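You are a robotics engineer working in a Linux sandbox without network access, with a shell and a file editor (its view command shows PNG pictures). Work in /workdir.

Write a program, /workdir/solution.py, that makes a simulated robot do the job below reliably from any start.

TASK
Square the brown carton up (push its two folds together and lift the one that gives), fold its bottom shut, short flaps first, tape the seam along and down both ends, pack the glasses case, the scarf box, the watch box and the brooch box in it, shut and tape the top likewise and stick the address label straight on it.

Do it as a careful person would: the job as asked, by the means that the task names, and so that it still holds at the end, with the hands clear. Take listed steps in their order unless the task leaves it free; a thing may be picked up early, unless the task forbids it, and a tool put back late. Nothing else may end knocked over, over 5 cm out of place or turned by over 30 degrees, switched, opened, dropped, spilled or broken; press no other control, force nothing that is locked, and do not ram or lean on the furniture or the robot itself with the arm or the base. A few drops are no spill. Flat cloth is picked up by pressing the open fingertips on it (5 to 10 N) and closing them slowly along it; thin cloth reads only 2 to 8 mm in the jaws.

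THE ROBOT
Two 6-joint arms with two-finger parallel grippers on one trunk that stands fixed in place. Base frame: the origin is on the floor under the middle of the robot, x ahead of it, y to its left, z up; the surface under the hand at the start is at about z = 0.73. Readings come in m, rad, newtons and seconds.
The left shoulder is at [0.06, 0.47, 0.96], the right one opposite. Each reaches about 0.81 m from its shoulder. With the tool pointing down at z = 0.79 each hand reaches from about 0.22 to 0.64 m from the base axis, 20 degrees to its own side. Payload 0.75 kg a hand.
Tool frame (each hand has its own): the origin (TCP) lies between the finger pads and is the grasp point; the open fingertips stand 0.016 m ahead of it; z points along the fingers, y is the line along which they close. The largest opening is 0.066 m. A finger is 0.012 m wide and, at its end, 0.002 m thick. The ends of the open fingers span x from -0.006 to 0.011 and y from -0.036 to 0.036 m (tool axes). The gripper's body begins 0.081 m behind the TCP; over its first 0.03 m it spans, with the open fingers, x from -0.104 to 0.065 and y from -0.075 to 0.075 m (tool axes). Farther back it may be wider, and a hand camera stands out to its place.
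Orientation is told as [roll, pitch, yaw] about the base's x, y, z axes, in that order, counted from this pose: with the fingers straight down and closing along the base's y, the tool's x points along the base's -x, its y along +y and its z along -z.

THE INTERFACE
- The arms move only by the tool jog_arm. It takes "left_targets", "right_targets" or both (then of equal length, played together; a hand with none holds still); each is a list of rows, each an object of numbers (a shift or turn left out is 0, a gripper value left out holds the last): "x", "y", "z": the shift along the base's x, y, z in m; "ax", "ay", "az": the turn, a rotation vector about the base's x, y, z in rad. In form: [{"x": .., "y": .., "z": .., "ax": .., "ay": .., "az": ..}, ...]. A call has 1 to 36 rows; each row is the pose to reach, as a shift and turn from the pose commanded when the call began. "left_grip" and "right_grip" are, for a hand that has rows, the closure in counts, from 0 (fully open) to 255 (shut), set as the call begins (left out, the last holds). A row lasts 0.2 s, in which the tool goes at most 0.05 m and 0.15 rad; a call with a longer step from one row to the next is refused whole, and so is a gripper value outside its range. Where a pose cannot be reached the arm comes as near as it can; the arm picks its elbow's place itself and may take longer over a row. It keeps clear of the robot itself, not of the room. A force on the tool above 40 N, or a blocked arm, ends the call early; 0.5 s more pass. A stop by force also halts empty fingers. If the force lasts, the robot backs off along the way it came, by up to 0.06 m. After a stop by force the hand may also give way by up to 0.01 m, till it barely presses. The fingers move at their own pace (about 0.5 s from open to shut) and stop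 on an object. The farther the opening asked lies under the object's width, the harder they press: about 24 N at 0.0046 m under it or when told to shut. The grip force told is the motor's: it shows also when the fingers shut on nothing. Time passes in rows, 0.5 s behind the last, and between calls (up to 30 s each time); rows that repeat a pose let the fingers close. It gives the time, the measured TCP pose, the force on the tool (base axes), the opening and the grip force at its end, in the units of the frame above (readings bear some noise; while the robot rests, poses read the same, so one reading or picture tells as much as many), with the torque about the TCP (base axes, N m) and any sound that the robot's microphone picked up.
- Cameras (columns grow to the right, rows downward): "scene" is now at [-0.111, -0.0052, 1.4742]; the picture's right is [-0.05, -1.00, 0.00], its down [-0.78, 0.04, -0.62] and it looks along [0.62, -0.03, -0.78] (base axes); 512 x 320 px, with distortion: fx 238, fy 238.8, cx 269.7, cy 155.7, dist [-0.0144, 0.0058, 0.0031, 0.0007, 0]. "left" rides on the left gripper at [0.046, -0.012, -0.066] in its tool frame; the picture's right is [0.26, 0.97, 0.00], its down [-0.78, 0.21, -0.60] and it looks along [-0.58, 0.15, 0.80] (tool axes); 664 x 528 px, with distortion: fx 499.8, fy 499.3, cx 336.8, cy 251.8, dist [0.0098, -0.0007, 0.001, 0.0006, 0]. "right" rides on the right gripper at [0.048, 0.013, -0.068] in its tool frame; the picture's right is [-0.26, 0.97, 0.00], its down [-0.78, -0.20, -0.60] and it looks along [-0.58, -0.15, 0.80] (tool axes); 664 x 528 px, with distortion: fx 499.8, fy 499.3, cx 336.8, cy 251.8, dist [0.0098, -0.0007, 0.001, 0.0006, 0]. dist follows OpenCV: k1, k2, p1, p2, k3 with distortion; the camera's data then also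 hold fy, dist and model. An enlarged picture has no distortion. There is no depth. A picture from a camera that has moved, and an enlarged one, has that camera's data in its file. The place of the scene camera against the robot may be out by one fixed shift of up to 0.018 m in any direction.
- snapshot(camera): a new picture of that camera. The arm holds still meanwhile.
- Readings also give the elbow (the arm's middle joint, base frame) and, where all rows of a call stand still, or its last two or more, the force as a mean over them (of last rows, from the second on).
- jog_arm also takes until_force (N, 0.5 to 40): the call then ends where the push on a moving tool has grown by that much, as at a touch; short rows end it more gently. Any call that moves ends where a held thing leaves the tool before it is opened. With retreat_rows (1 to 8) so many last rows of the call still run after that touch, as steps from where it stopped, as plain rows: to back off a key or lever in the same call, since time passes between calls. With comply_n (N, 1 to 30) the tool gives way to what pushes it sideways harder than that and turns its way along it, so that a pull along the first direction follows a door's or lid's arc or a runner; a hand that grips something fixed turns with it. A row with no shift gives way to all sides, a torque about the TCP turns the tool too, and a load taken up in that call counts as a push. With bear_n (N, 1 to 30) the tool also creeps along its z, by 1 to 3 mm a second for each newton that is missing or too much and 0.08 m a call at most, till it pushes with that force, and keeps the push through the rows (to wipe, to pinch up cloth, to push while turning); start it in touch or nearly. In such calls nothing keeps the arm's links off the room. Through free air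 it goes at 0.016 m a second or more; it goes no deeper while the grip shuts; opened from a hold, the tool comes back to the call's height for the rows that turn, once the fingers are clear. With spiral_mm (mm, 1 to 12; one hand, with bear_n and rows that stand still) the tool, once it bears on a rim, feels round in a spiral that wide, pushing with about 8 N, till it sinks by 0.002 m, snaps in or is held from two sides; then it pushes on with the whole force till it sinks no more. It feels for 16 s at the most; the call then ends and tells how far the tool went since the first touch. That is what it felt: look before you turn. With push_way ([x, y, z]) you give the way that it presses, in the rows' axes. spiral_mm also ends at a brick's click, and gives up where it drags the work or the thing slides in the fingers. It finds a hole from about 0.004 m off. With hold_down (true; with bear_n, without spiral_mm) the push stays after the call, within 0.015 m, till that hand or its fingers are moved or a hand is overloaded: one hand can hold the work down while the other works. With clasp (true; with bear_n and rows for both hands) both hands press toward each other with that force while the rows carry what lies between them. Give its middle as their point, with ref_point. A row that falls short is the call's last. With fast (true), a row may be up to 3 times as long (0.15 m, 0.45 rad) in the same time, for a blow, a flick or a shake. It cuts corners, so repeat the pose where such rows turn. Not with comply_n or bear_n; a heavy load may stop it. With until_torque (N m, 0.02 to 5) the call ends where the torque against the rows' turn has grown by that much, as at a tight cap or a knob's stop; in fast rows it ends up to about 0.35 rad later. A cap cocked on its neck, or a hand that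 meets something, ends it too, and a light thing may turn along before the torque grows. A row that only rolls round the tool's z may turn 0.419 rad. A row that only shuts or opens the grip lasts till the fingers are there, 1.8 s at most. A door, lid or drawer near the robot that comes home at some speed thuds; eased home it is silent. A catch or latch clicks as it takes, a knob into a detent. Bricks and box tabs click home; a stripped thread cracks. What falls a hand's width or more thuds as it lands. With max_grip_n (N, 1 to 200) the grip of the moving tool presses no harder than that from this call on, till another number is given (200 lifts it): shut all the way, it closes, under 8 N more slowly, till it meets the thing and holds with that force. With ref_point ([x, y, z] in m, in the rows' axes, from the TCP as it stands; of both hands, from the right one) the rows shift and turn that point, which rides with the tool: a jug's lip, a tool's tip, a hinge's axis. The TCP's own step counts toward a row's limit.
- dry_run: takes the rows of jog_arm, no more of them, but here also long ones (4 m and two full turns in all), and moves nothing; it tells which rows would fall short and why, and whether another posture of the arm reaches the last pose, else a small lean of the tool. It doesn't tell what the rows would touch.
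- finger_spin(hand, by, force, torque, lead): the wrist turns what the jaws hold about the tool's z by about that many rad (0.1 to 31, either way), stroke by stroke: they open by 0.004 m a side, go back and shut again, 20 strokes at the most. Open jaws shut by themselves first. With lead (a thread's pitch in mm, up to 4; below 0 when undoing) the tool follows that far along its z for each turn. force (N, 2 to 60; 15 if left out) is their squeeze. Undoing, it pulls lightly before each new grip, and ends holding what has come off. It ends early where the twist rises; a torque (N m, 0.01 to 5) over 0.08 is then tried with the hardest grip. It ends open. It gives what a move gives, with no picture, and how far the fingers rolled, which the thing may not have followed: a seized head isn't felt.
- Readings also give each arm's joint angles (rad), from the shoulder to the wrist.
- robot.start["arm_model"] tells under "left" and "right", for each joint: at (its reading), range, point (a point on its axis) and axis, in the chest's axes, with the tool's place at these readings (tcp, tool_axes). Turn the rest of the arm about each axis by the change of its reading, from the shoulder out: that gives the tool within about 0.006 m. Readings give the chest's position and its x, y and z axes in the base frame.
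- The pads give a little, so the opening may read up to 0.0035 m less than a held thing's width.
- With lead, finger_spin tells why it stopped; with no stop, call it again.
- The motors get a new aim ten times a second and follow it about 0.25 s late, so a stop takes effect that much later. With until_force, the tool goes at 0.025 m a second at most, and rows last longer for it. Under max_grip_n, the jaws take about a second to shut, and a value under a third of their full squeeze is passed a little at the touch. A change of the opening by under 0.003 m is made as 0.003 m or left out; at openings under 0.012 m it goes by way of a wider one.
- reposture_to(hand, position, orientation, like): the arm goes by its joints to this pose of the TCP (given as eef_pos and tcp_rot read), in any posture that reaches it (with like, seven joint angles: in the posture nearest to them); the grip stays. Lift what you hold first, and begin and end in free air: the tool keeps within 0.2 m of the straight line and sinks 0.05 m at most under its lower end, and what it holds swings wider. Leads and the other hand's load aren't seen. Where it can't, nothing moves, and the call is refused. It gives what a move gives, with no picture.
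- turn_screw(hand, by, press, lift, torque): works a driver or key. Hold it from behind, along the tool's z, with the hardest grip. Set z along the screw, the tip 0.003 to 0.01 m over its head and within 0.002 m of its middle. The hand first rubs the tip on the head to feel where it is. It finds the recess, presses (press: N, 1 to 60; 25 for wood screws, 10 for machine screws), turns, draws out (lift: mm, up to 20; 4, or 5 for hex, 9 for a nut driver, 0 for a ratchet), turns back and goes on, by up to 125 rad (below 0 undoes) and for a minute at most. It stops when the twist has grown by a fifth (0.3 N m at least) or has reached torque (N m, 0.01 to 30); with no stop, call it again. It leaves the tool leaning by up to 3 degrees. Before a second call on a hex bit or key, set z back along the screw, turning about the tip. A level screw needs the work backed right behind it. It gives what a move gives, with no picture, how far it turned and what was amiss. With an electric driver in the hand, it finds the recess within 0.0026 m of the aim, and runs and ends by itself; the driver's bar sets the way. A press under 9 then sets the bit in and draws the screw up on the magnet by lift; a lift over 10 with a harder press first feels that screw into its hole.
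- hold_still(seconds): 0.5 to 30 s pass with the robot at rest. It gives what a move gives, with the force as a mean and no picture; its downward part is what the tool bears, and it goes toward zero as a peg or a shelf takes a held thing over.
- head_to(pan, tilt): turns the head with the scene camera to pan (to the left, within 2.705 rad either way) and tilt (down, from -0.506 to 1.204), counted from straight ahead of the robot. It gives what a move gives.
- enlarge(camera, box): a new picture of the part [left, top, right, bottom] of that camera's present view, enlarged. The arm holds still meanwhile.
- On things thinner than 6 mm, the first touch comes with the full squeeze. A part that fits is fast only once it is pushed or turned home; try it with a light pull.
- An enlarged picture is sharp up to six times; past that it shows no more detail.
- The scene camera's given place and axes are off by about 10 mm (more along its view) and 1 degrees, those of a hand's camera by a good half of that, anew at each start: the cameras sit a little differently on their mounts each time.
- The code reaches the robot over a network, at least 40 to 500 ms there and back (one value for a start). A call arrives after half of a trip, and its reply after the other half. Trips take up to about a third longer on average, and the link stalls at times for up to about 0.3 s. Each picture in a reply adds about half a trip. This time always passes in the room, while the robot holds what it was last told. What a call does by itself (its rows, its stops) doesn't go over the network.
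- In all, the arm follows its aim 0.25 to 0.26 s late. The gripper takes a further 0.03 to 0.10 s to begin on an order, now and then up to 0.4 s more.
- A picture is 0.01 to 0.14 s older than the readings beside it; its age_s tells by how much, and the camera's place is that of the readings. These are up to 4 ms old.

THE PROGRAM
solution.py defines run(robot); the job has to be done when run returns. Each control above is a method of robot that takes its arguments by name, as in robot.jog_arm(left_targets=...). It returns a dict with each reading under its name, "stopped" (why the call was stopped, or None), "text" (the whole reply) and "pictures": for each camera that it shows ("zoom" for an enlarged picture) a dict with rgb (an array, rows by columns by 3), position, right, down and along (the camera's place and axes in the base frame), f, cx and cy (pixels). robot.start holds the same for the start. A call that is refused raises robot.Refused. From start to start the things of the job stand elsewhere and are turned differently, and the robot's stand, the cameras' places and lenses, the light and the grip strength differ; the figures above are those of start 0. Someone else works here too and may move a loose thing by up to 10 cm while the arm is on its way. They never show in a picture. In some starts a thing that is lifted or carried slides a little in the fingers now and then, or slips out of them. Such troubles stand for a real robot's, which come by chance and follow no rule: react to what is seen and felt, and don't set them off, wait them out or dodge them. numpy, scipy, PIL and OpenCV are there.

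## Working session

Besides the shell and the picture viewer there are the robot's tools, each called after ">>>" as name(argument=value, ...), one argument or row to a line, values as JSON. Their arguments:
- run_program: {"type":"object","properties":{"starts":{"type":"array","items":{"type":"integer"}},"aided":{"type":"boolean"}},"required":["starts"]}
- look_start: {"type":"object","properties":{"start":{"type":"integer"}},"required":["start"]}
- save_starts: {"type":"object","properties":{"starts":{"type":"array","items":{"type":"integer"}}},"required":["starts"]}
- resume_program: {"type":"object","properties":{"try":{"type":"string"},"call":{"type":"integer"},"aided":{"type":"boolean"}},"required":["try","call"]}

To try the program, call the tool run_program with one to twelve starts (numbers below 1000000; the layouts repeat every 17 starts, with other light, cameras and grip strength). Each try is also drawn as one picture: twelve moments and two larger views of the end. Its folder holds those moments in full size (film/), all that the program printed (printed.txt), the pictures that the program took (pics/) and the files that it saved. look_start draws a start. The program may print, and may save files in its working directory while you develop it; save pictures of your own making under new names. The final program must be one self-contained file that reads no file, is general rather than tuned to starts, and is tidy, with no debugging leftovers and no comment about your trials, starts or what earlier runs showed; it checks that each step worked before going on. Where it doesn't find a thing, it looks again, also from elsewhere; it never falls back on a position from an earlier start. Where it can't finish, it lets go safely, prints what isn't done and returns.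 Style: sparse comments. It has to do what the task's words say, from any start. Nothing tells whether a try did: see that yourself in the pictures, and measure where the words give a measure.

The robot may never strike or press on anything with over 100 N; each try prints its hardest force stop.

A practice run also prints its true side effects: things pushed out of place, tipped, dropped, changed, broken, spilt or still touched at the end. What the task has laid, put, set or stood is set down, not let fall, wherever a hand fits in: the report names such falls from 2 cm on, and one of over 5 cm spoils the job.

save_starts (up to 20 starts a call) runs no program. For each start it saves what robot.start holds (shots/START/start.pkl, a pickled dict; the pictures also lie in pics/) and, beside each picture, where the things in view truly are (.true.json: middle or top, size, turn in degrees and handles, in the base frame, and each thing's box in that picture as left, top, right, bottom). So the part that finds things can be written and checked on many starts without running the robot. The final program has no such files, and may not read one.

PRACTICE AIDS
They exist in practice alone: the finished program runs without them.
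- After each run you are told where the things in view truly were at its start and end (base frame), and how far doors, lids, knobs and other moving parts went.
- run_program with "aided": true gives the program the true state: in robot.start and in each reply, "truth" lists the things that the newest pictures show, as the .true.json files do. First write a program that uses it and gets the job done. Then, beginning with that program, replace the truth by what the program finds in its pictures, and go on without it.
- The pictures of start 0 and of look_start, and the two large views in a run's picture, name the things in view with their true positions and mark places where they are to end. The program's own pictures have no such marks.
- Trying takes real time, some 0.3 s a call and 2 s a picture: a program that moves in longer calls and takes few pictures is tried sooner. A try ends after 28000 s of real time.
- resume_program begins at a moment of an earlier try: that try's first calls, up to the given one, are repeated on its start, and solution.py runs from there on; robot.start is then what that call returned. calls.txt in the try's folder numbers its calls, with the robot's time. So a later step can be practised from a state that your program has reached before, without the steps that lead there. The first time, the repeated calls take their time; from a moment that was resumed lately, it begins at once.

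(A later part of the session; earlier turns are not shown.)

```bash
cd /workdir && ls src dev && wc -l src/*.py dev/*.py && cat solution.py
```

```text
dev:
__pycache__
cal.py
dry.py
env.py
fit1.py
fit2.py
fitk.py
fric.py
kin.py
last.sh
lib.py
mont.py
optcal.py
orth.py
overview.py
step.py
t1.py
t2.py
t3.py
t4.py
t5.py
tcal.py

src:
10_geometry.py
20_rig.py
30_calibration.py
50_carton.py
60_tape.py
70_pack.py
80_label.py
  197 src/10_geometry.py
  268 src/20_rig.py
  117 src/30_calibration.py
  252 src/50_carton.py
  107 src/60_tape.py
  179 src/70_pack.py
   65 src/80_label.py
   22 dev/cal.py
   32 dev/dry.py
  112 dev/env.py
   25 dev/fit1.py
   14 dev/fit2.py
   14 dev/fitk.py
   17 dev/fric.py
   18 dev/kin.py
  208 dev/lib.py
   15 dev/mont.py
   50 dev/optcal.py
   11 dev/orth.py
   16 dev/overview.py
    6 dev/step.py
   20 dev/t1.py
   23 dev/t2.py
   13 dev/t3.py
   19 dev/t4.py
   12 dev/t5.py
   14 dev/tcal.py
 1846 total
import sys
sys.path.insert(0,'/workdir/dev')
def run(robot):
    import step, env
    try: step.run(robot)
    except env.Failed as e: print('FAILED',e)
```

```bash
cd /workdir && cat src/10_geometry.py src/20_rig.py
```

```text
"""Squares, folds, tapes, packs and labels a carton with two arms."""
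import cv2
import numpy as np
from scipy.optimize import least_squares, minimize
from scipy.spatial.transform import Rotation

HANDS = ("left", "right")
SIDE = {"left": 1, "right": -1}
TABLE = 0.73
X, Y, Z = np.eye(3)
DOWN = np.diag([-1.0, 1.0, -1.0])
rad = np.radians


class Failed(Exception):
    """A step did not work and trying again has not helped."""


def vec(*a):
    return np.array(a[0] if len(a) == 1 else a, float)


def norm(v):
    return float(np.linalg.norm(v))


def unit(v):
    return vec(v) / norm(v)


def wrap(a, period=2 * np.pi):
    return (a + period / 2) % period - period / 2


def heading(a):
    return vec(np.cos(a), np.sin(a), 0)


def bearing(v):
    return float(np.arctan2(v[1], v[0]))


def turn(v):
    return Rotation.from_rotvec(v).as_matrix()


def rotvec(R):
    return Rotation.from_matrix(R).as_rotvec()


def spin(axis, a):
    """Rotation matrices about base axis 0, 1 or 2."""
    a = np.asarray(a, float)
    R = np.zeros(a.shape + (3, 3))
    i, j = (axis + 1) % 3, (axis + 2) % 3
    R[..., axis, axis] = 1
    R[..., i, i] = R[..., j, j] = np.cos(a)
    R[..., j, i] = np.sin(a)
    R[..., i, j] = -np.sin(a)
    return R


def rx(a):
    return spin(0, a)


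def ry(a):
    return spin(1, a)


def rz(a):
    return spin(2, a)


def facing(z, x):
    """Tool axes with the fingers along z and the tool's x as near x as can be."""
    z = unit(z)
    x = unit(x - z * (x @ z))
    return np.c_[x, np.cross(z, x), z]


def slanted(way, degrees):
    """Downward, leaning by so many degrees toward a level way."""
    return unit(way) * np.sin(rad(degrees)) - Z * np.cos(rad(degrees))


def tip_at(point, R):
    return point - 0.016 * R[:, 2], R


def between(a, b, t):
    return a[0] + (b[0] - a[0]) * t, turn(rotvec(b[1] @ a[1].T) * t) @ a[1]


# Arm kinematics

LOWER = vec(-3.0, -1.8, 0.035, -2.92, 0.15, -2.92)
UPPER = vec(3.0, 1.2217, 3.106, 2.92, 2.199, 2.92)
STIFFNESS = vec(62, 220, 200, 20, 40, 15)
SAG = vec(0, 0.035, 0.03, 0.07, 0.035, 0)
FRICTION = vec(2.4, 0, 4.4, 3.3, 4.3, 3) / 1000
LOAD_FRICTION = vec(0, 0.027, 0.0086, 0, 0, 0)
UPPER_ARM = vec(0.0595, 0, 0.3)


def shoulder(hand):
    return vec(0.06, 0.47 * SIDE[hand], 0.96)


def chain(hand, q):
    """TCP, tool axes, elbow and wrist for one or many sets of joint angles."""
    q, s = np.asarray(q), -SIDE[hand]
    R = rz(s * q[..., 0]) @ ry(q[..., 1])
    elbow = shoulder(hand) + R @ UPPER_ARM
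    R = R @ ry(q[..., 2])
    wrist = elbow + 0.3 * R[..., 2]
    R = R @ rz(s * q[..., 3]) @ ry(q[..., 4]) @ rz(s * q[..., 5])
    return wrist + 0.2 * R[..., 2], R, elbow, wrist


def forward(hand, q):
    return chain(hand, q)[:2]


def inverse(hand, p, R):
    """Joint angles for a pose; the arm is stretched toward one that is too far."""
    w = p - 0.2 * R[:, 2] - shoulder(hand)
    link, kink = norm(UPPER_ARM), np.arctan2(UPPER_ARM[0], UPPER_ARM[2])
    bend = np.arccos(np.clip((w @ w - link ** 2 - 0.09) / (0.6 * link), -1, 1))
    lean = np.arctan2(norm(w[:2]), w[2]) - np.arctan2(0.3 * np.sin(bend), link + 0.3 * np.cos(bend))
    M = (rz(bearing(w)) @ ry(lean + bend)).T @ R
    s = -SIDE[hand]
    return vec(s * bearing(w), lean - kink, bend + kink, s * np.arctan2(M[1, 2], M[0, 2]),
               np.arccos(np.clip(M[2, 2], -1, 1)), s * np.arctan2(M[2, 1], -M[2, 0]))


def slack(hand, pose):
    """How far, in rad, the nearest joint is from its end or the arm from being stretched."""
    q = inverse(hand, *pose)
    return min((q - LOWER).min(), (UPPER - q).min(), (q[2] - 0.33) / 2)


def levers(hand, q, local):
    """How a point on the tool moves with each joint."""
    p, R = forward(hand, q + np.eye(7, 6) * 1e-5)
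    points = p + R @ local
    return (points[:6] - points[6]) / 1e-5


def pressing(hand, pose, force, point):
    """The pose to command so that the soft arm, held at this pose, exerts this force at a point."""
    q = inverse(hand, *pose)
    return forward(hand, q + levers(hand, q, pose[1].T @ (point - pose[0])) @ force / STIFFNESS)


# Clearance: the arm is a set of balls, the room a set of upright boxes

HAND_BALLS = vec([(0, s * y, z, r) for s in (-1, 1) for y, z, r in
                  ((0.028, 0.006, 0.012), (0.034, -0.02, 0.018), (0.04, -0.05, 0.026), (0.05, -0.1, 0.03))]
                 + [(0, 0, -0.1, 0.035), (-0.05, 0, -0.1, 0.03), (-0.08, 0, -0.1, 0.028),
                    (0.046, 0, -0.072, 0.024), (0, 0, -0.15, 0.042), (0, 0, -0.2, 0.042)])


def balls(hand, q, load=()):
    p, R, elbow, wrist = chain(hand, np.atleast_2d(q))
    local = np.vstack([HAND_BALLS, *load])
    t = np.linspace(0, 0.85, 6)[:, None]
    centres = np.concatenate([p[:, None] + np.einsum("nij,kj->nki", R, local[:, :3]),
                              elbow[:, None] + t * (wrist - elbow)[:, None]], 1)
    return centres, np.r_[local[:, 3], np.full(len(t), 0.04)]


def block(centre, yaw, half_x, half_y, top):
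    return vec(centre[0], centre[1], yaw, half_x, half_y, top)


def gap_to_blocks(centres, radii, blocks):
    b = vec(blocks)
    d = centres[..., None, :2] - b[:, :2]
    c, s = np.cos(b[:, 2]), np.sin(b[:, 2])
    out = np.stack([abs(d[..., 0] * c + d[..., 1] * s) - b[:, 3], abs(d[..., 1] * c - d[..., 0] * s) - b[:, 4],
                    centres[..., None, 2] - b[:, 5]])
    gap = np.linalg.norm(np.maximum(out, 0), axis=0) + np.minimum(out.max(0), 0)
    return (gap.min(-1) - radii).min(-1)


def gap_between(a, b):
    d = np.linalg.norm(a[0][:, :, None] - b[0][:, None], axis=-1) - a[1][:, None] - b[1]
    return d.min((1, 2))


def joint_line(points, step):
    out = [points[0][None]]
        n = int(abs(b - a).max() / step) + 1
        out.append(a + (b - a) * np.arange(1, n + 1)[:, None] / n)
    return np.vstack(out)


# Cameras

class View:
    """A picture with the place and axes (right, down, along) of its camera."""

    def __init__(self, picture):
        self.rgb = np.ascontiguousarray(picture["rgb"], np.uint8)
        self.place = vec(picture["position"])
        u, _, v = np.linalg.svd(np.c_[picture["right"], picture["down"], picture["along"]])
        self.axes = u @ v
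        self.focal = vec(picture["f"], picture.get("fy", picture["f"]))
        self.middle = vec(picture["cx"], picture["cy"])
        self.dist = vec(picture.get("dist", np.zeros(5)))

    def pixel(self, points):
        d = (np.asarray(points, float) - self.place) @ self.axes
        x, y = np.moveaxis(np.clip(d[..., :2] / np.maximum(d[..., 2:], 1e-3), -2, 2), -1, 0)
        k1, k2, p1, p2, k3 = self.dist
        r = x * x + y * y
        g = 1 + k1 * r + k2 * r ** 2 + k3 * r ** 3
        bent = [x * g + 2 * p1 * x * y + p2 * (r + 2 * x * x), y * g + 2 * p2 * x * y + p1 * (r + 2 * y * y)]
        return np.stack(bent, -1) * self.focal + self.middle

    def sees(self, points, margin=2):
        uv = self.pixel(points)
        return ((uv > margin) & (uv < vec(self.rgb.shape[1::-1]) - 1 - margin)).all(-1)

    def sample(self, grid, image=None):
        uv = self.pixel(grid).astype(np.float32)
        return cv2.remap(self.rgb if image is None else image, uv[..., 0], uv[..., 1], cv2.INTER_LINEAR)


def plane(origin, down, right, rows, cols):
    return origin + np.arange(rows)[:, None, None] * down + np.arange(cols)[:, None] * right


# Motion

ROOM = {"table": block((0, 0), 0, 3, 3, TABLE), "platform": block((-0.83, 0), 0, 1, 1, 0.85),
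        "mast": block((-1, 0), 0, 1, 0.25, 2), "back": block((1.66, 0), 0, 1, 3, 0.98),
        "left base": block((0.06, 0.47), 0, 0.06, 0.06, 0.98), "right base": block((0.06, -0.47), 0, 0.06, 0.06, 0.98)}
PARK = {"left": (vec(0.32, 0.5, 1.02), DOWN), "right": (vec(0.3, -0.64, 1.02), DOWN)}


class Rig:
    """Moves the arms in true coordinates and takes pictures with corrected cameras."""

    def __init__(self, robot):
        self.robot, self.now = robot, robot.start
        self.offset = {h: np.zeros(6) for h in HANDS}
        self.askew = {c: np.zeros(6) for c in HANDS + ("scene",)}
        self.sent = {h: self.reading(h) for h in HANDS}
        self.aim = dict(self.sent)
        self.trim = {h: np.zeros(6) for h in HANDS}
        self.drift = {h: np.zeros(6) for h in HANDS}
        self.weight = {h: (0.0, np.zeros(3)) for h in HANDS}
        self.unsure = set(HANDS)
        self.load = {h: () for h in HANDS}
        self.blocks = dict(ROOM, clutter=block((0, 0), 0, 3, 3, 0.82))
        self.mount, self.overview = {}, None
        for h in HANDS:
            view, (p, R) = View(robot.start["pictures"][h]), self.reading(h)
            self.mount[h] = R.T @ (view.place - p), R.T @ view.axes

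    def reading(self, hand):
        return vec(self.now[hand + "_eef_pos"]), Rotation.from_euler("xyz", self.now[hand + "_tcp_rot"]).as_matrix() @ DOWN

    def joints(self, hand):
        return np.delete(vec(self.now[hand + "_joint angles"]), 2) + self.offset[hand]

    def pose(self, hand):
        return forward(hand, self.joints(hand))

    def width(self, hand):
        return self.now[hand + "_gripper_width"]

    def allowance(self, hand, q):
        """What the joints must be told beyond their aim, for their offsets, sag and friction."""
        lift = levers(hand, q, vec(-0.02, 0, -0.1))[:, 2]
        newtons, point = self.weight[hand]
        return (SAG * lift + newtons * levers(hand, q, point)[:, 2] / STIFFNESS + self.trim[hand] - self.offset[hand]
                + (FRICTION + LOAD_FRICTION * abs(lift)) * self.drift[hand])

    def adopt(self, hand):
        """Takes the read pose as the commanded one."""
        self.sent[hand], self.aim[hand] = self.reading(hand), self.pose(hand)
        self.trim[hand], self.drift[hand] = np.zeros(6), np.zeros(6)

    def follow(self, ways, speed=0.03, swing=0.12, rest=0, grips=None, **options):
        """Leads the hands through equally long lists of poses. Tells why they stopped early, if they did."""
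        def split(starts, ends, length, angle):
            n = 1 + int(max(max(norm(b[0] - a[0]) / length, norm(rotvec(b[1] @ a[1].T)) / angle) for a, b in zip(starts, ends)))
            return [[between(a, b, (i + 1) / n) for a, b in zip(starts, ends)] for i in range(n)]

        def told(hand, pose):
            q = inverse(hand, *pose)
            if slack(hand, pose) < -0.1:
                raise Failed(f"the {hand} hand cannot reach {pose[0].round(2)}")
            self.drift[hand] = np.clip(self.drift[hand] + (q - inverse(hand, *self.aim[hand])) / 0.003, -1, 1)
            self.aim[hand] = pose
            return forward(hand, q + self.allowance(hand, q))

        steps = [[self.sent[h] for h in ways]]
        for poses in zip(*ways.values()):
            for step in split([self.aim[h] for h in ways], poses, speed, swing):
                steps += split(steps[-1], [told(h, pose) for h, pose in zip(ways, step)], 0.0495, 0.149)
        rows = dict(zip(ways, map(list, zip(*steps))))
        rows = {h: r[1:] + r[-1:] * rest for h, r in rows.items()}
        for h, opening in (grips or {}).items():
            options[h + "_grip"] = int(round(255 * (1 - np.clip(opening / 0.066, 0, 1))))
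        while any(rows.values()):
            n = min(next((i for i, (_, R) in enumerate(r) if i == 36 or norm(rotvec(R @ self.sent[h][1].T)) > 2.8), len(r))
                    for h, r in rows.items())
            for h, r in rows.items():
                p0, R0 = self.sent[h]
                options[h + "_targets"] = [dict(zip(("x", "y", "z", "ax", "ay", "az"), np.r_[p - p0, rotvec(R @ R0.T)].tolist()))
                                           for p, R in r[:n]]
            self.now = self.robot.jog_arm(**options)
            why = self.now["stopped"] or ("out of reach" if "out of reach" in self.now["text"] else None)
            if why:
                for h in ways:
                    self.adopt(h)
                    self.unsure.add(h)
                if "until_force" not in options:
                    raise Failed(why)
                return why
            for h, r in rows.items():
                self.sent[h], rows[h] = r[n - 1], r[n:]
        return None

    def line(self, hand, *poses, grip=None, **options):
        return self.follow({hand: poses}, grips=None if grip is None else {hand: grip}, **options)

    def shift(self, hand, by, **options):
        return self.line(hand, (self.aim[hand][0] + by, self.aim[hand][1]), **options)

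    def grip(self, hand, opening, rest=3, **options):
        self.line(hand, self.aim[hand], grip=opening, rest=rest, **options)
        return self.width(hand)

    def settle(self, *hands, within=0.002):
        """Takes out what is left between the aimed and the reached pose."""
        for _ in range(3):
            off = [h for h in hands if norm(self.aim[h][0] - self.pose(h)[0]) > within
                   or norm(rotvec(self.aim[h][1] @ self.pose(h)[1].T)) > 12 * within]
            if not off:
                return
            for h in off:
                miss = inverse(h, *self.aim[h]) - self.joints(h)
                self.trim[h] = np.clip(self.trim[h] + miss, -0.05, 0.05)
                self.drift[h] = np.clip(self.drift[h] + miss / 0.003, -1, 1)
            self.follow({h: [self.aim[h]] for h in off}, rest=1)

    def resync(self, hand):
        """After a stop the commanded pose is not known exactly, so it is set anew."""
        told = self.reading(hand)
        try:
            self.now = self.robot.reposture_to(hand=hand, position=told[0].tolist(), orientation=list(self.now[hand + "_tcp_rot"]),
                                               like=list(self.now[hand + "_joint angles"]))
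        except self.robot.Refused:
            return
        self.adopt(hand)
        self.sent[hand] = told
        self.unsure.discard(hand)

    def route(self, hand, goal, beside):
        other = HANDS[1 - HANDS.index(hand)]
        still = balls(other, beside, self.load[other])
        start = inverse(hand, *self.aim[hand])

        def gaps(q):
            moving = balls(hand, q, self.load[hand])
            return np.minimum(gap_to_blocks(*moving, list(self.blocks.values())), gap_between(moving, still))

        ends, rng = gaps(vec(start, goal)) - 0.004, np.random.default_rng(0)
        if gap_between(balls(hand, goal, self.load[hand]), still)[0] < -0.01:
            return None
        up = vec(0, -0.25, 0, 0, 0, 0)
        tries = [[start + up * a, goal + up * b] for a, b in ((0, 0), (0, 1), (1, 0), (1, 1), (2, 1), (1, 2), (2, 2))]
        for spread in np.linspace(0.1, 0.9, 500):
            tries.append([start + (goal - start) * t + up + rng.normal(0, spread, 6) for t in (0.25, 0.75)])
        for vias in tries:
            q = joint_line([start, *[v if norm(v - e) == 0 else np.clip(v, LOWER + 0.12, UPPER - 0.12)
                                     for v, e in zip(vias, (start, goal))], goal], 0.035)
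            need = np.minimum(np.minimum(ends[0] + 0.08 * abs(q - start).max(1), ends[1] + 0.08 * abs(q - goal).max(1)), 0.02)
            if q[:, 2].min() > min(0.33, start[2], goal[2]) - 0.01 and (gaps(q) > need).all():
                return q
        return None

    def travel(self, goals, pace=1.0, grips=None, **options):
        """Brings hands to poses through free air, by their joints."""
        for h in self.unsure & set(goals):
            self.resync(h)
        for order in (list(goals), list(goals)[::-1])[:len(goals)]:
            at, routes = {h: inverse(h, *self.aim[h]) for h in HANDS}, {}
            for h in order:
                at[h] = inverse(h, *goals[h])
                routes[h] = self.route(h, at[h], at[HANDS[1 - HANDS.index(h)]])
                self.trim[h] = np.zeros(6)
            if all(q is not None for q in routes.values()):
                break
        else:
            raise Failed("no free way for the " + " and ".join(goals) + " arm")
        n, timed = 1, {}
        for h, q in routes.items():
            p, R = forward(h, q)
            cost = np.max([np.linalg.norm(np.diff(p, axis=0), axis=1) / 0.04, abs(np.diff(q, axis=0)).max(1) / 0.17,
                           Rotation.from_matrix(R[1:] @ R[:-1].transpose(0, 2, 1)).magnitude() / 0.13], 0)
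            timed[h] = np.r_[0, np.cumsum(cost + 1e-9)] / pace
            n = max(n, int(timed[h][-1]) + 1)
        rows = {h: np.c_[tuple(np.interp(np.linspace(0, t[-1], n + 1)[1:], t, c) for c in routes[h].T)] for h, t in timed.items()}
        together = len(rows) == 1 or gap_between(*[balls(h, rows[h], self.load[h]) for h in HANDS]).min() > 0.02
        for group in [list(rows)] if together else [[h] for h in rows]:
            why = self.follow({h: list(zip(*forward(h, rows[h]))) for h in group}, speed=0.05, swing=0.15, rest=1,
                              grips={h: g for h, g in (grips or {}).items() if h in group}, **options)
            if why:
                return why
        return None

    def go(self, hand, pose, grip=None, **options):
        return self.travel({hand: pose}, grips=None if grip is None else {hand: grip}, **options)

    def park(self, *hands):
        self.travel({h: PARK[h] for h in hands})

    def camera(self, name, given, offset=None, askew=None):
        """Where a camera truly is. Given is its told place and axes or, on a hand, the arm's read joints."""
        e = self.askew[name] if askew is None else askew
        if name == "scene":
            return given[0] + e[:3], turn(e[3:]) @ given[1]
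        p, R = forward(name, given + (self.offset[name] if offset is None else offset))
        return p + R @ (self.mount[name][0] + e[:3]), R @ turn(e[3:]) @ self.mount[name][1]

    def corrected(self, name, picture):
        view = View(picture)
        view.name, view.given = name, (view.place, view.axes)
        if name != "scene":
            R = view.axes @ self.mount[name][1].T
            view.given = inverse(name, view.place - R @ self.mount[name][0], R)
        view.place, view.axes = self.camera(name, view.given)
        return view

    def look(self, name):
        return self.corrected(name, self.robot.snapshot(camera=name)["pictures"][name])

    def zoom(self, point, times):
        """An enlarged picture of the scene camera round a point."""
        if self.overview is None:
            self.overview = self.look("scene")
        size = vec(self.overview.rgb.shape[1::-1])
        half = size / times / 2
        uv = np.clip(self.overview.pixel(point), half, size - 1 - half)
        reply = self.robot.enlarge(camera="scene", box=[int(v) for v in np.r_[uv - half, uv + half]])
        return self.corrected("scene", reply["pictures"]["zoom"])

    def peer(self, hand, target, places):
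        """A picture of a point from the first of these camera places that the hand can take."""
        for place in places:
            poses = [(place - R @ self.mount[hand][0], R) for R in (facing(target - place, heading(a) + 0.01 * Z) @ self.mount[hand][1].T
                                                                    for a in np.linspace(0, 2 * np.pi, 24, endpoint=False))]
            poses.sort(key=lambda pose: abs(inverse(hand, *pose)[5]) * 0.05 - min(slack(hand, pose), 0.25))
            for pose in poses[:12]:
                if slack(hand, pose) > 0.05 and gap_to_blocks(*balls(hand, inverse(hand, *pose)), list(self.blocks.values()))[0] > 0.02:
                    self.go(hand, pose)
                    return self.look(hand)
        return None
```

```bash
cd /workdir && cat src/80_label.py dev/step.py dev/env.py
```

```text
# Labelling

LABEL = 0.114, 0.076
LABEL_HEIGHT = 0.805
LABEL_ASIDE = 0.04


def label_pinch(middle, yaw, skew, sign, back=0.0, up=0.0, pitch=28):
    """The left hand with its jaws over and under the near end of a level label, whose cross axis stays level in them."""
    R = rz(yaw) @ ry(rad(pitch)) @ rz(skew) @ facing(X, sign * Y)
    p, R = tip_at(middle - heading(yaw) * (LABEL[0] / 2 - 0.013 + back) + Z * up, R)
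    return p - R[:, 0] * 0.0025, R


def stick_label(rig, box, middle, yaw):
    target = box.at(0, LABEL_ASIDE, BOARD)
    skew, sign = max(((rad(s), g) for s in (-20, -30, -10, -40, 0) for g in (1, -1)),
                     key=lambda h: min(0.25, *[slack("left", label_pinch(*at, *h, back)) for at in ((middle, yaw), (target, box.yaw))
                                              for back in (0, 0.05)]))

    def take(*a, **k):
        return label_pinch(middle, yaw, skew, sign, *a, **k)

    def lay(*a, **k):
        return label_pinch(target, box.yaw, skew, sign, *a, **k)

    def press(along, up, force=0.0):
        point = target + box.along * along + Z * up
        return pressing("right", tip_at(point, facing(-Z, -box.along)), -Z * force, point)

    rig.go("left", take(0.05, 0.005), grip=0.03)
    rig.line("left", take(0.025, -0.002), speed=0.02)
    rig.settle("left", within=0.001)
    rig.line("left", take(0, -0.002), speed=0.01, rest=1)
    rig.grip("left", 0, rest=5, max_grip_n=200)
    lshow(rig, "shut")
    rig.line("left", take(0, 0.03), take(0.01, 0.1), speed=0.01)
    lshow(rig, "up")
    rig.go("left", lay(-0.028, 0.1), pace=0.6)
    rig.peer("right", target + Z * 0.03, [target - box.across * 0.2 + box.along * 0.04 + Z * 0.08])
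    rig.line("left", lay(-0.028, 0.075), speed=0.01)
    rig.settle("left", within=0.001)
    for step in ((-0.026, 0.062), (-0.016, 0.045), (-0.005, 0.025), (0, 0.008)):
        rig.line("left", lay(*step), speed=0.005, rest=1)
        rig.look("right")
        lshow(rig, str(step))
    mark(rig, "label laid")
    rig.go("right", press(0.04, 0.04), grip=0.045)
    rig.settle("right")
    rig.line("right", press(0.04, 0), press(0.04, 0, 6), speed=0.008, rest=3)
    lshow(rig, "pressed")
    rig.line("left", lay(0, 0.012), grip=0.008, rest=3)
    lshow(rig, "opened")
    rig.line("left", lay(0.03, 0.012), speed=0.005, rest=1)
    lshow(rig, "out")
    rig.line("left", lay(0.05, 0.06), speed=0.02)
    rig.park("left")
    for along in (0.02, 0, -0.02, -0.04):
        rig.line("right", press(along + 0.02, 0.008), press(along, 0.008), press(along, 0), press(along, 0, 6), speed=0.01, rest=2)
        lshow(rig, "press", "right")
    rig.line("right", press(-0.04, 0), press(-0.04, 0.06), speed=0.02)
    rig.park("right")
    rig.zoom(target, 5)
from env import *
def run(robot):
    rig=begin(robot); rig.verbose=0
    rig.blocks['clutter'][5]=0.75; rig.blocks['feeder']=block((.626,.115),0,.06,.06,.81)
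    box=Box((.4025,-.159),rad(-17.5),.833)
    stick_label(rig,box,vec(.6,.115,.805),0)
"""dev harness: loads src/*.py into this namespace and adds state saving and truth"""
import glob,os,pickle,time,sys
for _f in sorted(glob.glob('/workdir/src/*.py')): exec(compile(open(_f).read(),_f,'exec'))
np.set_printoptions(precision=3,suppress=True,linewidth=170)
deg=np.degrees
class Spy:
    def __init__(s,robot):
        s._r=robot; s.start=robot.start; s.Refused=robot.Refused; s.n=0; s.truth={}; s.fresh={}; s.last=robot.start; s.log=[]; s._take(robot.start)
    def _take(s,r):
        if 'left_eef_pos' in r: s.last=r
        for t in r.get('truth') or []: s.truth[t['name']]=t
        if r.get('truth') and r.get('pictures'): s.fresh={t['name']:t for t in r['truth']}
    def __getattr__(s,k):
        f=getattr(s._r,k)
        def g(**kw):
            s.n+=1
            try: r=f(**kw)
            except s.Refused as e: print(f'   [{s.n}] REFUSED {k}',str(e)[:200]); raise
            s._take(r)
            extra=[l for l in r['text'].split('\n') if l and not l.startswith(('time','left_','right_','chest','head','left joints','right joints','stops so far','hardest'))]
            if extra and k not in('snapshot','enlarge','head_to'): print(f'   [{s.n}]>>',' | '.join(extra).replace('the force on the tool changed by as much as was asked; the commanded pose now lies on the row\'s line, as far along as the tool got','touch')[:200])
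            return r
        return g
def _key(r): return vec(r['time'],*r['left_eef_pos'],*r['right_eef_pos'])
def mark(rig,name):
    spy=rig.robot; rig.now=spy.hold_still(seconds=0.5)
    d={k:v for k,v in rig.__dict__.items() if k!='robot'}
    pickle.dump((d,spy.n,spy.truth),open('/workdir/state/%s.pkl'%'_'.join(map(str,_key(rig.now))),'wb')); print(f'MARK {name} call {spy.n} t={rig.now["time"]}')
def begin(robot,cls=None):
    spy=Spy(robot); cls=cls or Rig
    if robot.start['time']==0: return cls(spy)
    me=_key(robot.start); c=[]
    for f in glob.glob('/workdir/state/*.pkl'):
        d=abs(vec([float(x) for x in os.path.basename(f)[:-4].split('_')])-me)
        if d[1:].max()<0.006 and d[0]<30: c.append((round(d[1:].max()*1000+d[0],1),-os.path.getmtime(f),f))
    d,spy.n,t=pickle.load(open(min(c)[2],'rb')); spy.truth={**t,**spy.truth}; print('resumed, mismatch',min(c)[0])
    rig=cls.__new__(cls); rig.__dict__.update(d); rig.robot=spy; rig.now=robot.start
    if 'drift' not in d:
        rig.drift={h:np.zeros(6) for h in HANDS}; rig.trim={h:np.zeros(6) for h in HANDS}; rig.weight={h:(0.,np.zeros(3)) for h in HANDS}
    return rig
def say(rig,tag='',hs=HANDS):
    for h in hs:
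        p,R=rig.pose(h)
        print(f"[{rig.robot.n}] {tag} {h[0]} p={p} e={((p-rig.aim[h][0])*1000).round()} er={deg(rotvec(R@rig.aim[h][1].T)).round()} F={vec(rig.now[h+'_force']).round()} w={rig.width(h)}".replace(". "," ").replace(".]","]").replace("  "," "))
def cframe(rig):
    """carton centre and axes (to left wall, to back wall, to top) from the newest truth"""
    T={k.replace('brown carton','').strip():v for k,v in rig.robot.fresh.items() if k.startswith('brown carton')}
    M={'':(0,-.0867,0),'back wall':(0,.0867,0),'left wall':(.1218,0,0),'right wall':(-.1218,0,0)}
    a=[];w=[]
    for k,v in M.items():
        if k in T: a.append(v); w.append(T[k]['centre'])
    for s,m in (('front',(0,-.0867,.051)),('back',(0,.0867,.051)),('left',(.1218,0,.047)),('right',(-.1218,0,.047))):
        for e,g in (('top',1),('bottom',-1)):
            k=f'{s} {e} flap'
            if k in T: a.append((m[0],m[1],m[2]*g)); w.append(T[k]['pivot'])
    if len(a)<3: return np.zeros(3),np.eye(3)
    a=vec(a);w=vec(w); R=Rotation.align_vectors(w-w.mean(0),a-a.mean(0))[0].as_matrix()
    return w.mean(0)-R@a.mean(0),R
def cshow(rig,tag=''):
    c,R=cframe(rig); o=[]; F=rig.robot.fresh
    for n in ('left wall','left bottom','right bottom','front bottom','back bottom','left top','right top','front top','back top'):
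        t=F.get('brown carton '+n+('' if 'wall' in n else ' flap'))
        if n=='left wall' and not t: t=F.get('brown carton right wall')
        o.append('%.0f'%t['now'] if t else '?')
    print(f'{tag}:',f'c={c} long={R[:,0].round(2)} up={R[:,2].round(2)}' if o[0]=='?' or abs(float(o[0])-90)<15 else '',f'wall {o[0]} B',*o[1:5],'T',*o[5:]); return c,R
def _note(rig,tag,times=2.2):
    rig.zoom(vec(0.42,-0.17,0.87),times); cshow(rig,tag)
    if getattr(rig,'verbose',1): say(rig,'')
Rig.note=_note
def true_box(rig):
    rig.zoom(vec(.42,-.18,.85),3.2); c,R=cframe(rig)
    if not c.any():
        F=rig.robot.fresh; t=F['brown carton']; i=vec(.42,-.19,0); f=vec(t['centre']); a=rad(t['yaw'])
        n=heading(a+np.pi/2); return Box(f+n*np.sign(n@(i-f))*.0867,a,f[2]+0.051)
    return Box(c,bearing(R[:,0]),c[2]+0.051)

def now(rig,n):
    t=rig.robot.fresh.get('brown carton '+n) or rig.robot.truth.get('brown carton '+n); return t['now']
def true_gun(rig):
    g=rig.robot.truth['red tape gun']; a=rad(g['yaw']); return vec(g['handles'][0])+rz(a)@vec(0.233,-0.034,0),a
FL=rz(np.pi)
def true_hold(rig):
    g=rig.robot.fresh['red tape gun']; p,M=rig.pose('right'); M=M@FL; c=vec(g['centre']); hd=vec(g['handles'][0])
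    d=unit(M.T@(c-hd)); a0=np.arctan2(0.017,0.0934)
    G=ry(np.arctan2(d[2],-d[0]))@DOWN@rz(np.arcsin(d[1])-a0)
    return FL@(M.T@(hd-p)+G@vec(0.233,-0.034,0)),FL@G
def gshow(rig,box,tag=''):
    if 'red tape gun' not in rig.robot.fresh: print('  gun unseen'); return
    o,G=true_hold(rig); p,R=rig.pose('right'); B=np.c_[box.along,box.across,Z]; r=B.T@(p+R@o-box.at(0,0)); W=B.T@R@G
    print(f'   gun {tag} roller {(r*1000).round()} pitch {deg(np.arctan2(-W[2,0],W[0,0])):.0f} w {W[:,2].round(2)} inhand {(o*1000).round()} {deg(rotvec(FL@G@DOWN)).round(1)}')

def find_box(rig,box): return true_box(rig).near_yaw(box.yaw)

def find_items(rig,names):
    rig.zoom(vec(.42,.12,.75),2.5); T=rig.robot.truth
    return {n:Item(n,T[n]['centre'],rad(T[n]['yaw'])) for n in names}
def true_feeder(rig):
    l=rig.robot.truth['address label']; a=rad(l['yaw']); f=vec(l['centre'])+heading(a+np.pi/2)*0.026
    return [block(f,a,.06,.059,.805),block(l['centre'],a,.038,.057,.806)]
def ishow(rig):
    for n in SIZES:
        t=rig.robot.fresh.get(n)
        if t: print('   ',n[:5],t['centre'],t['yaw'],t['tilt'],end=';')
    print()
def measure_hold(rig):
    rig.zoom(rig.pose('right')[0]-Z*0.08,2.2); hold_gun(rig,*true_hold(rig))
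def find_gun(rig):
    rig.zoom(vec(.45,-.55,.76),3); return true_gun(rig)
BIAS=0.006
def lshow(rig,tag,cam='left'):
    p,R=rig.pose(cam); rig.zoom(p+R[:,2]*0.05,5); l=rig.robot.fresh.get('address label')
    print(tag,'tip',p+R[:,2]*.016,'w',rig.width('left'),l and (l['centre'],l['yaw'],l['tilt'],l['foot_top_z']))
```

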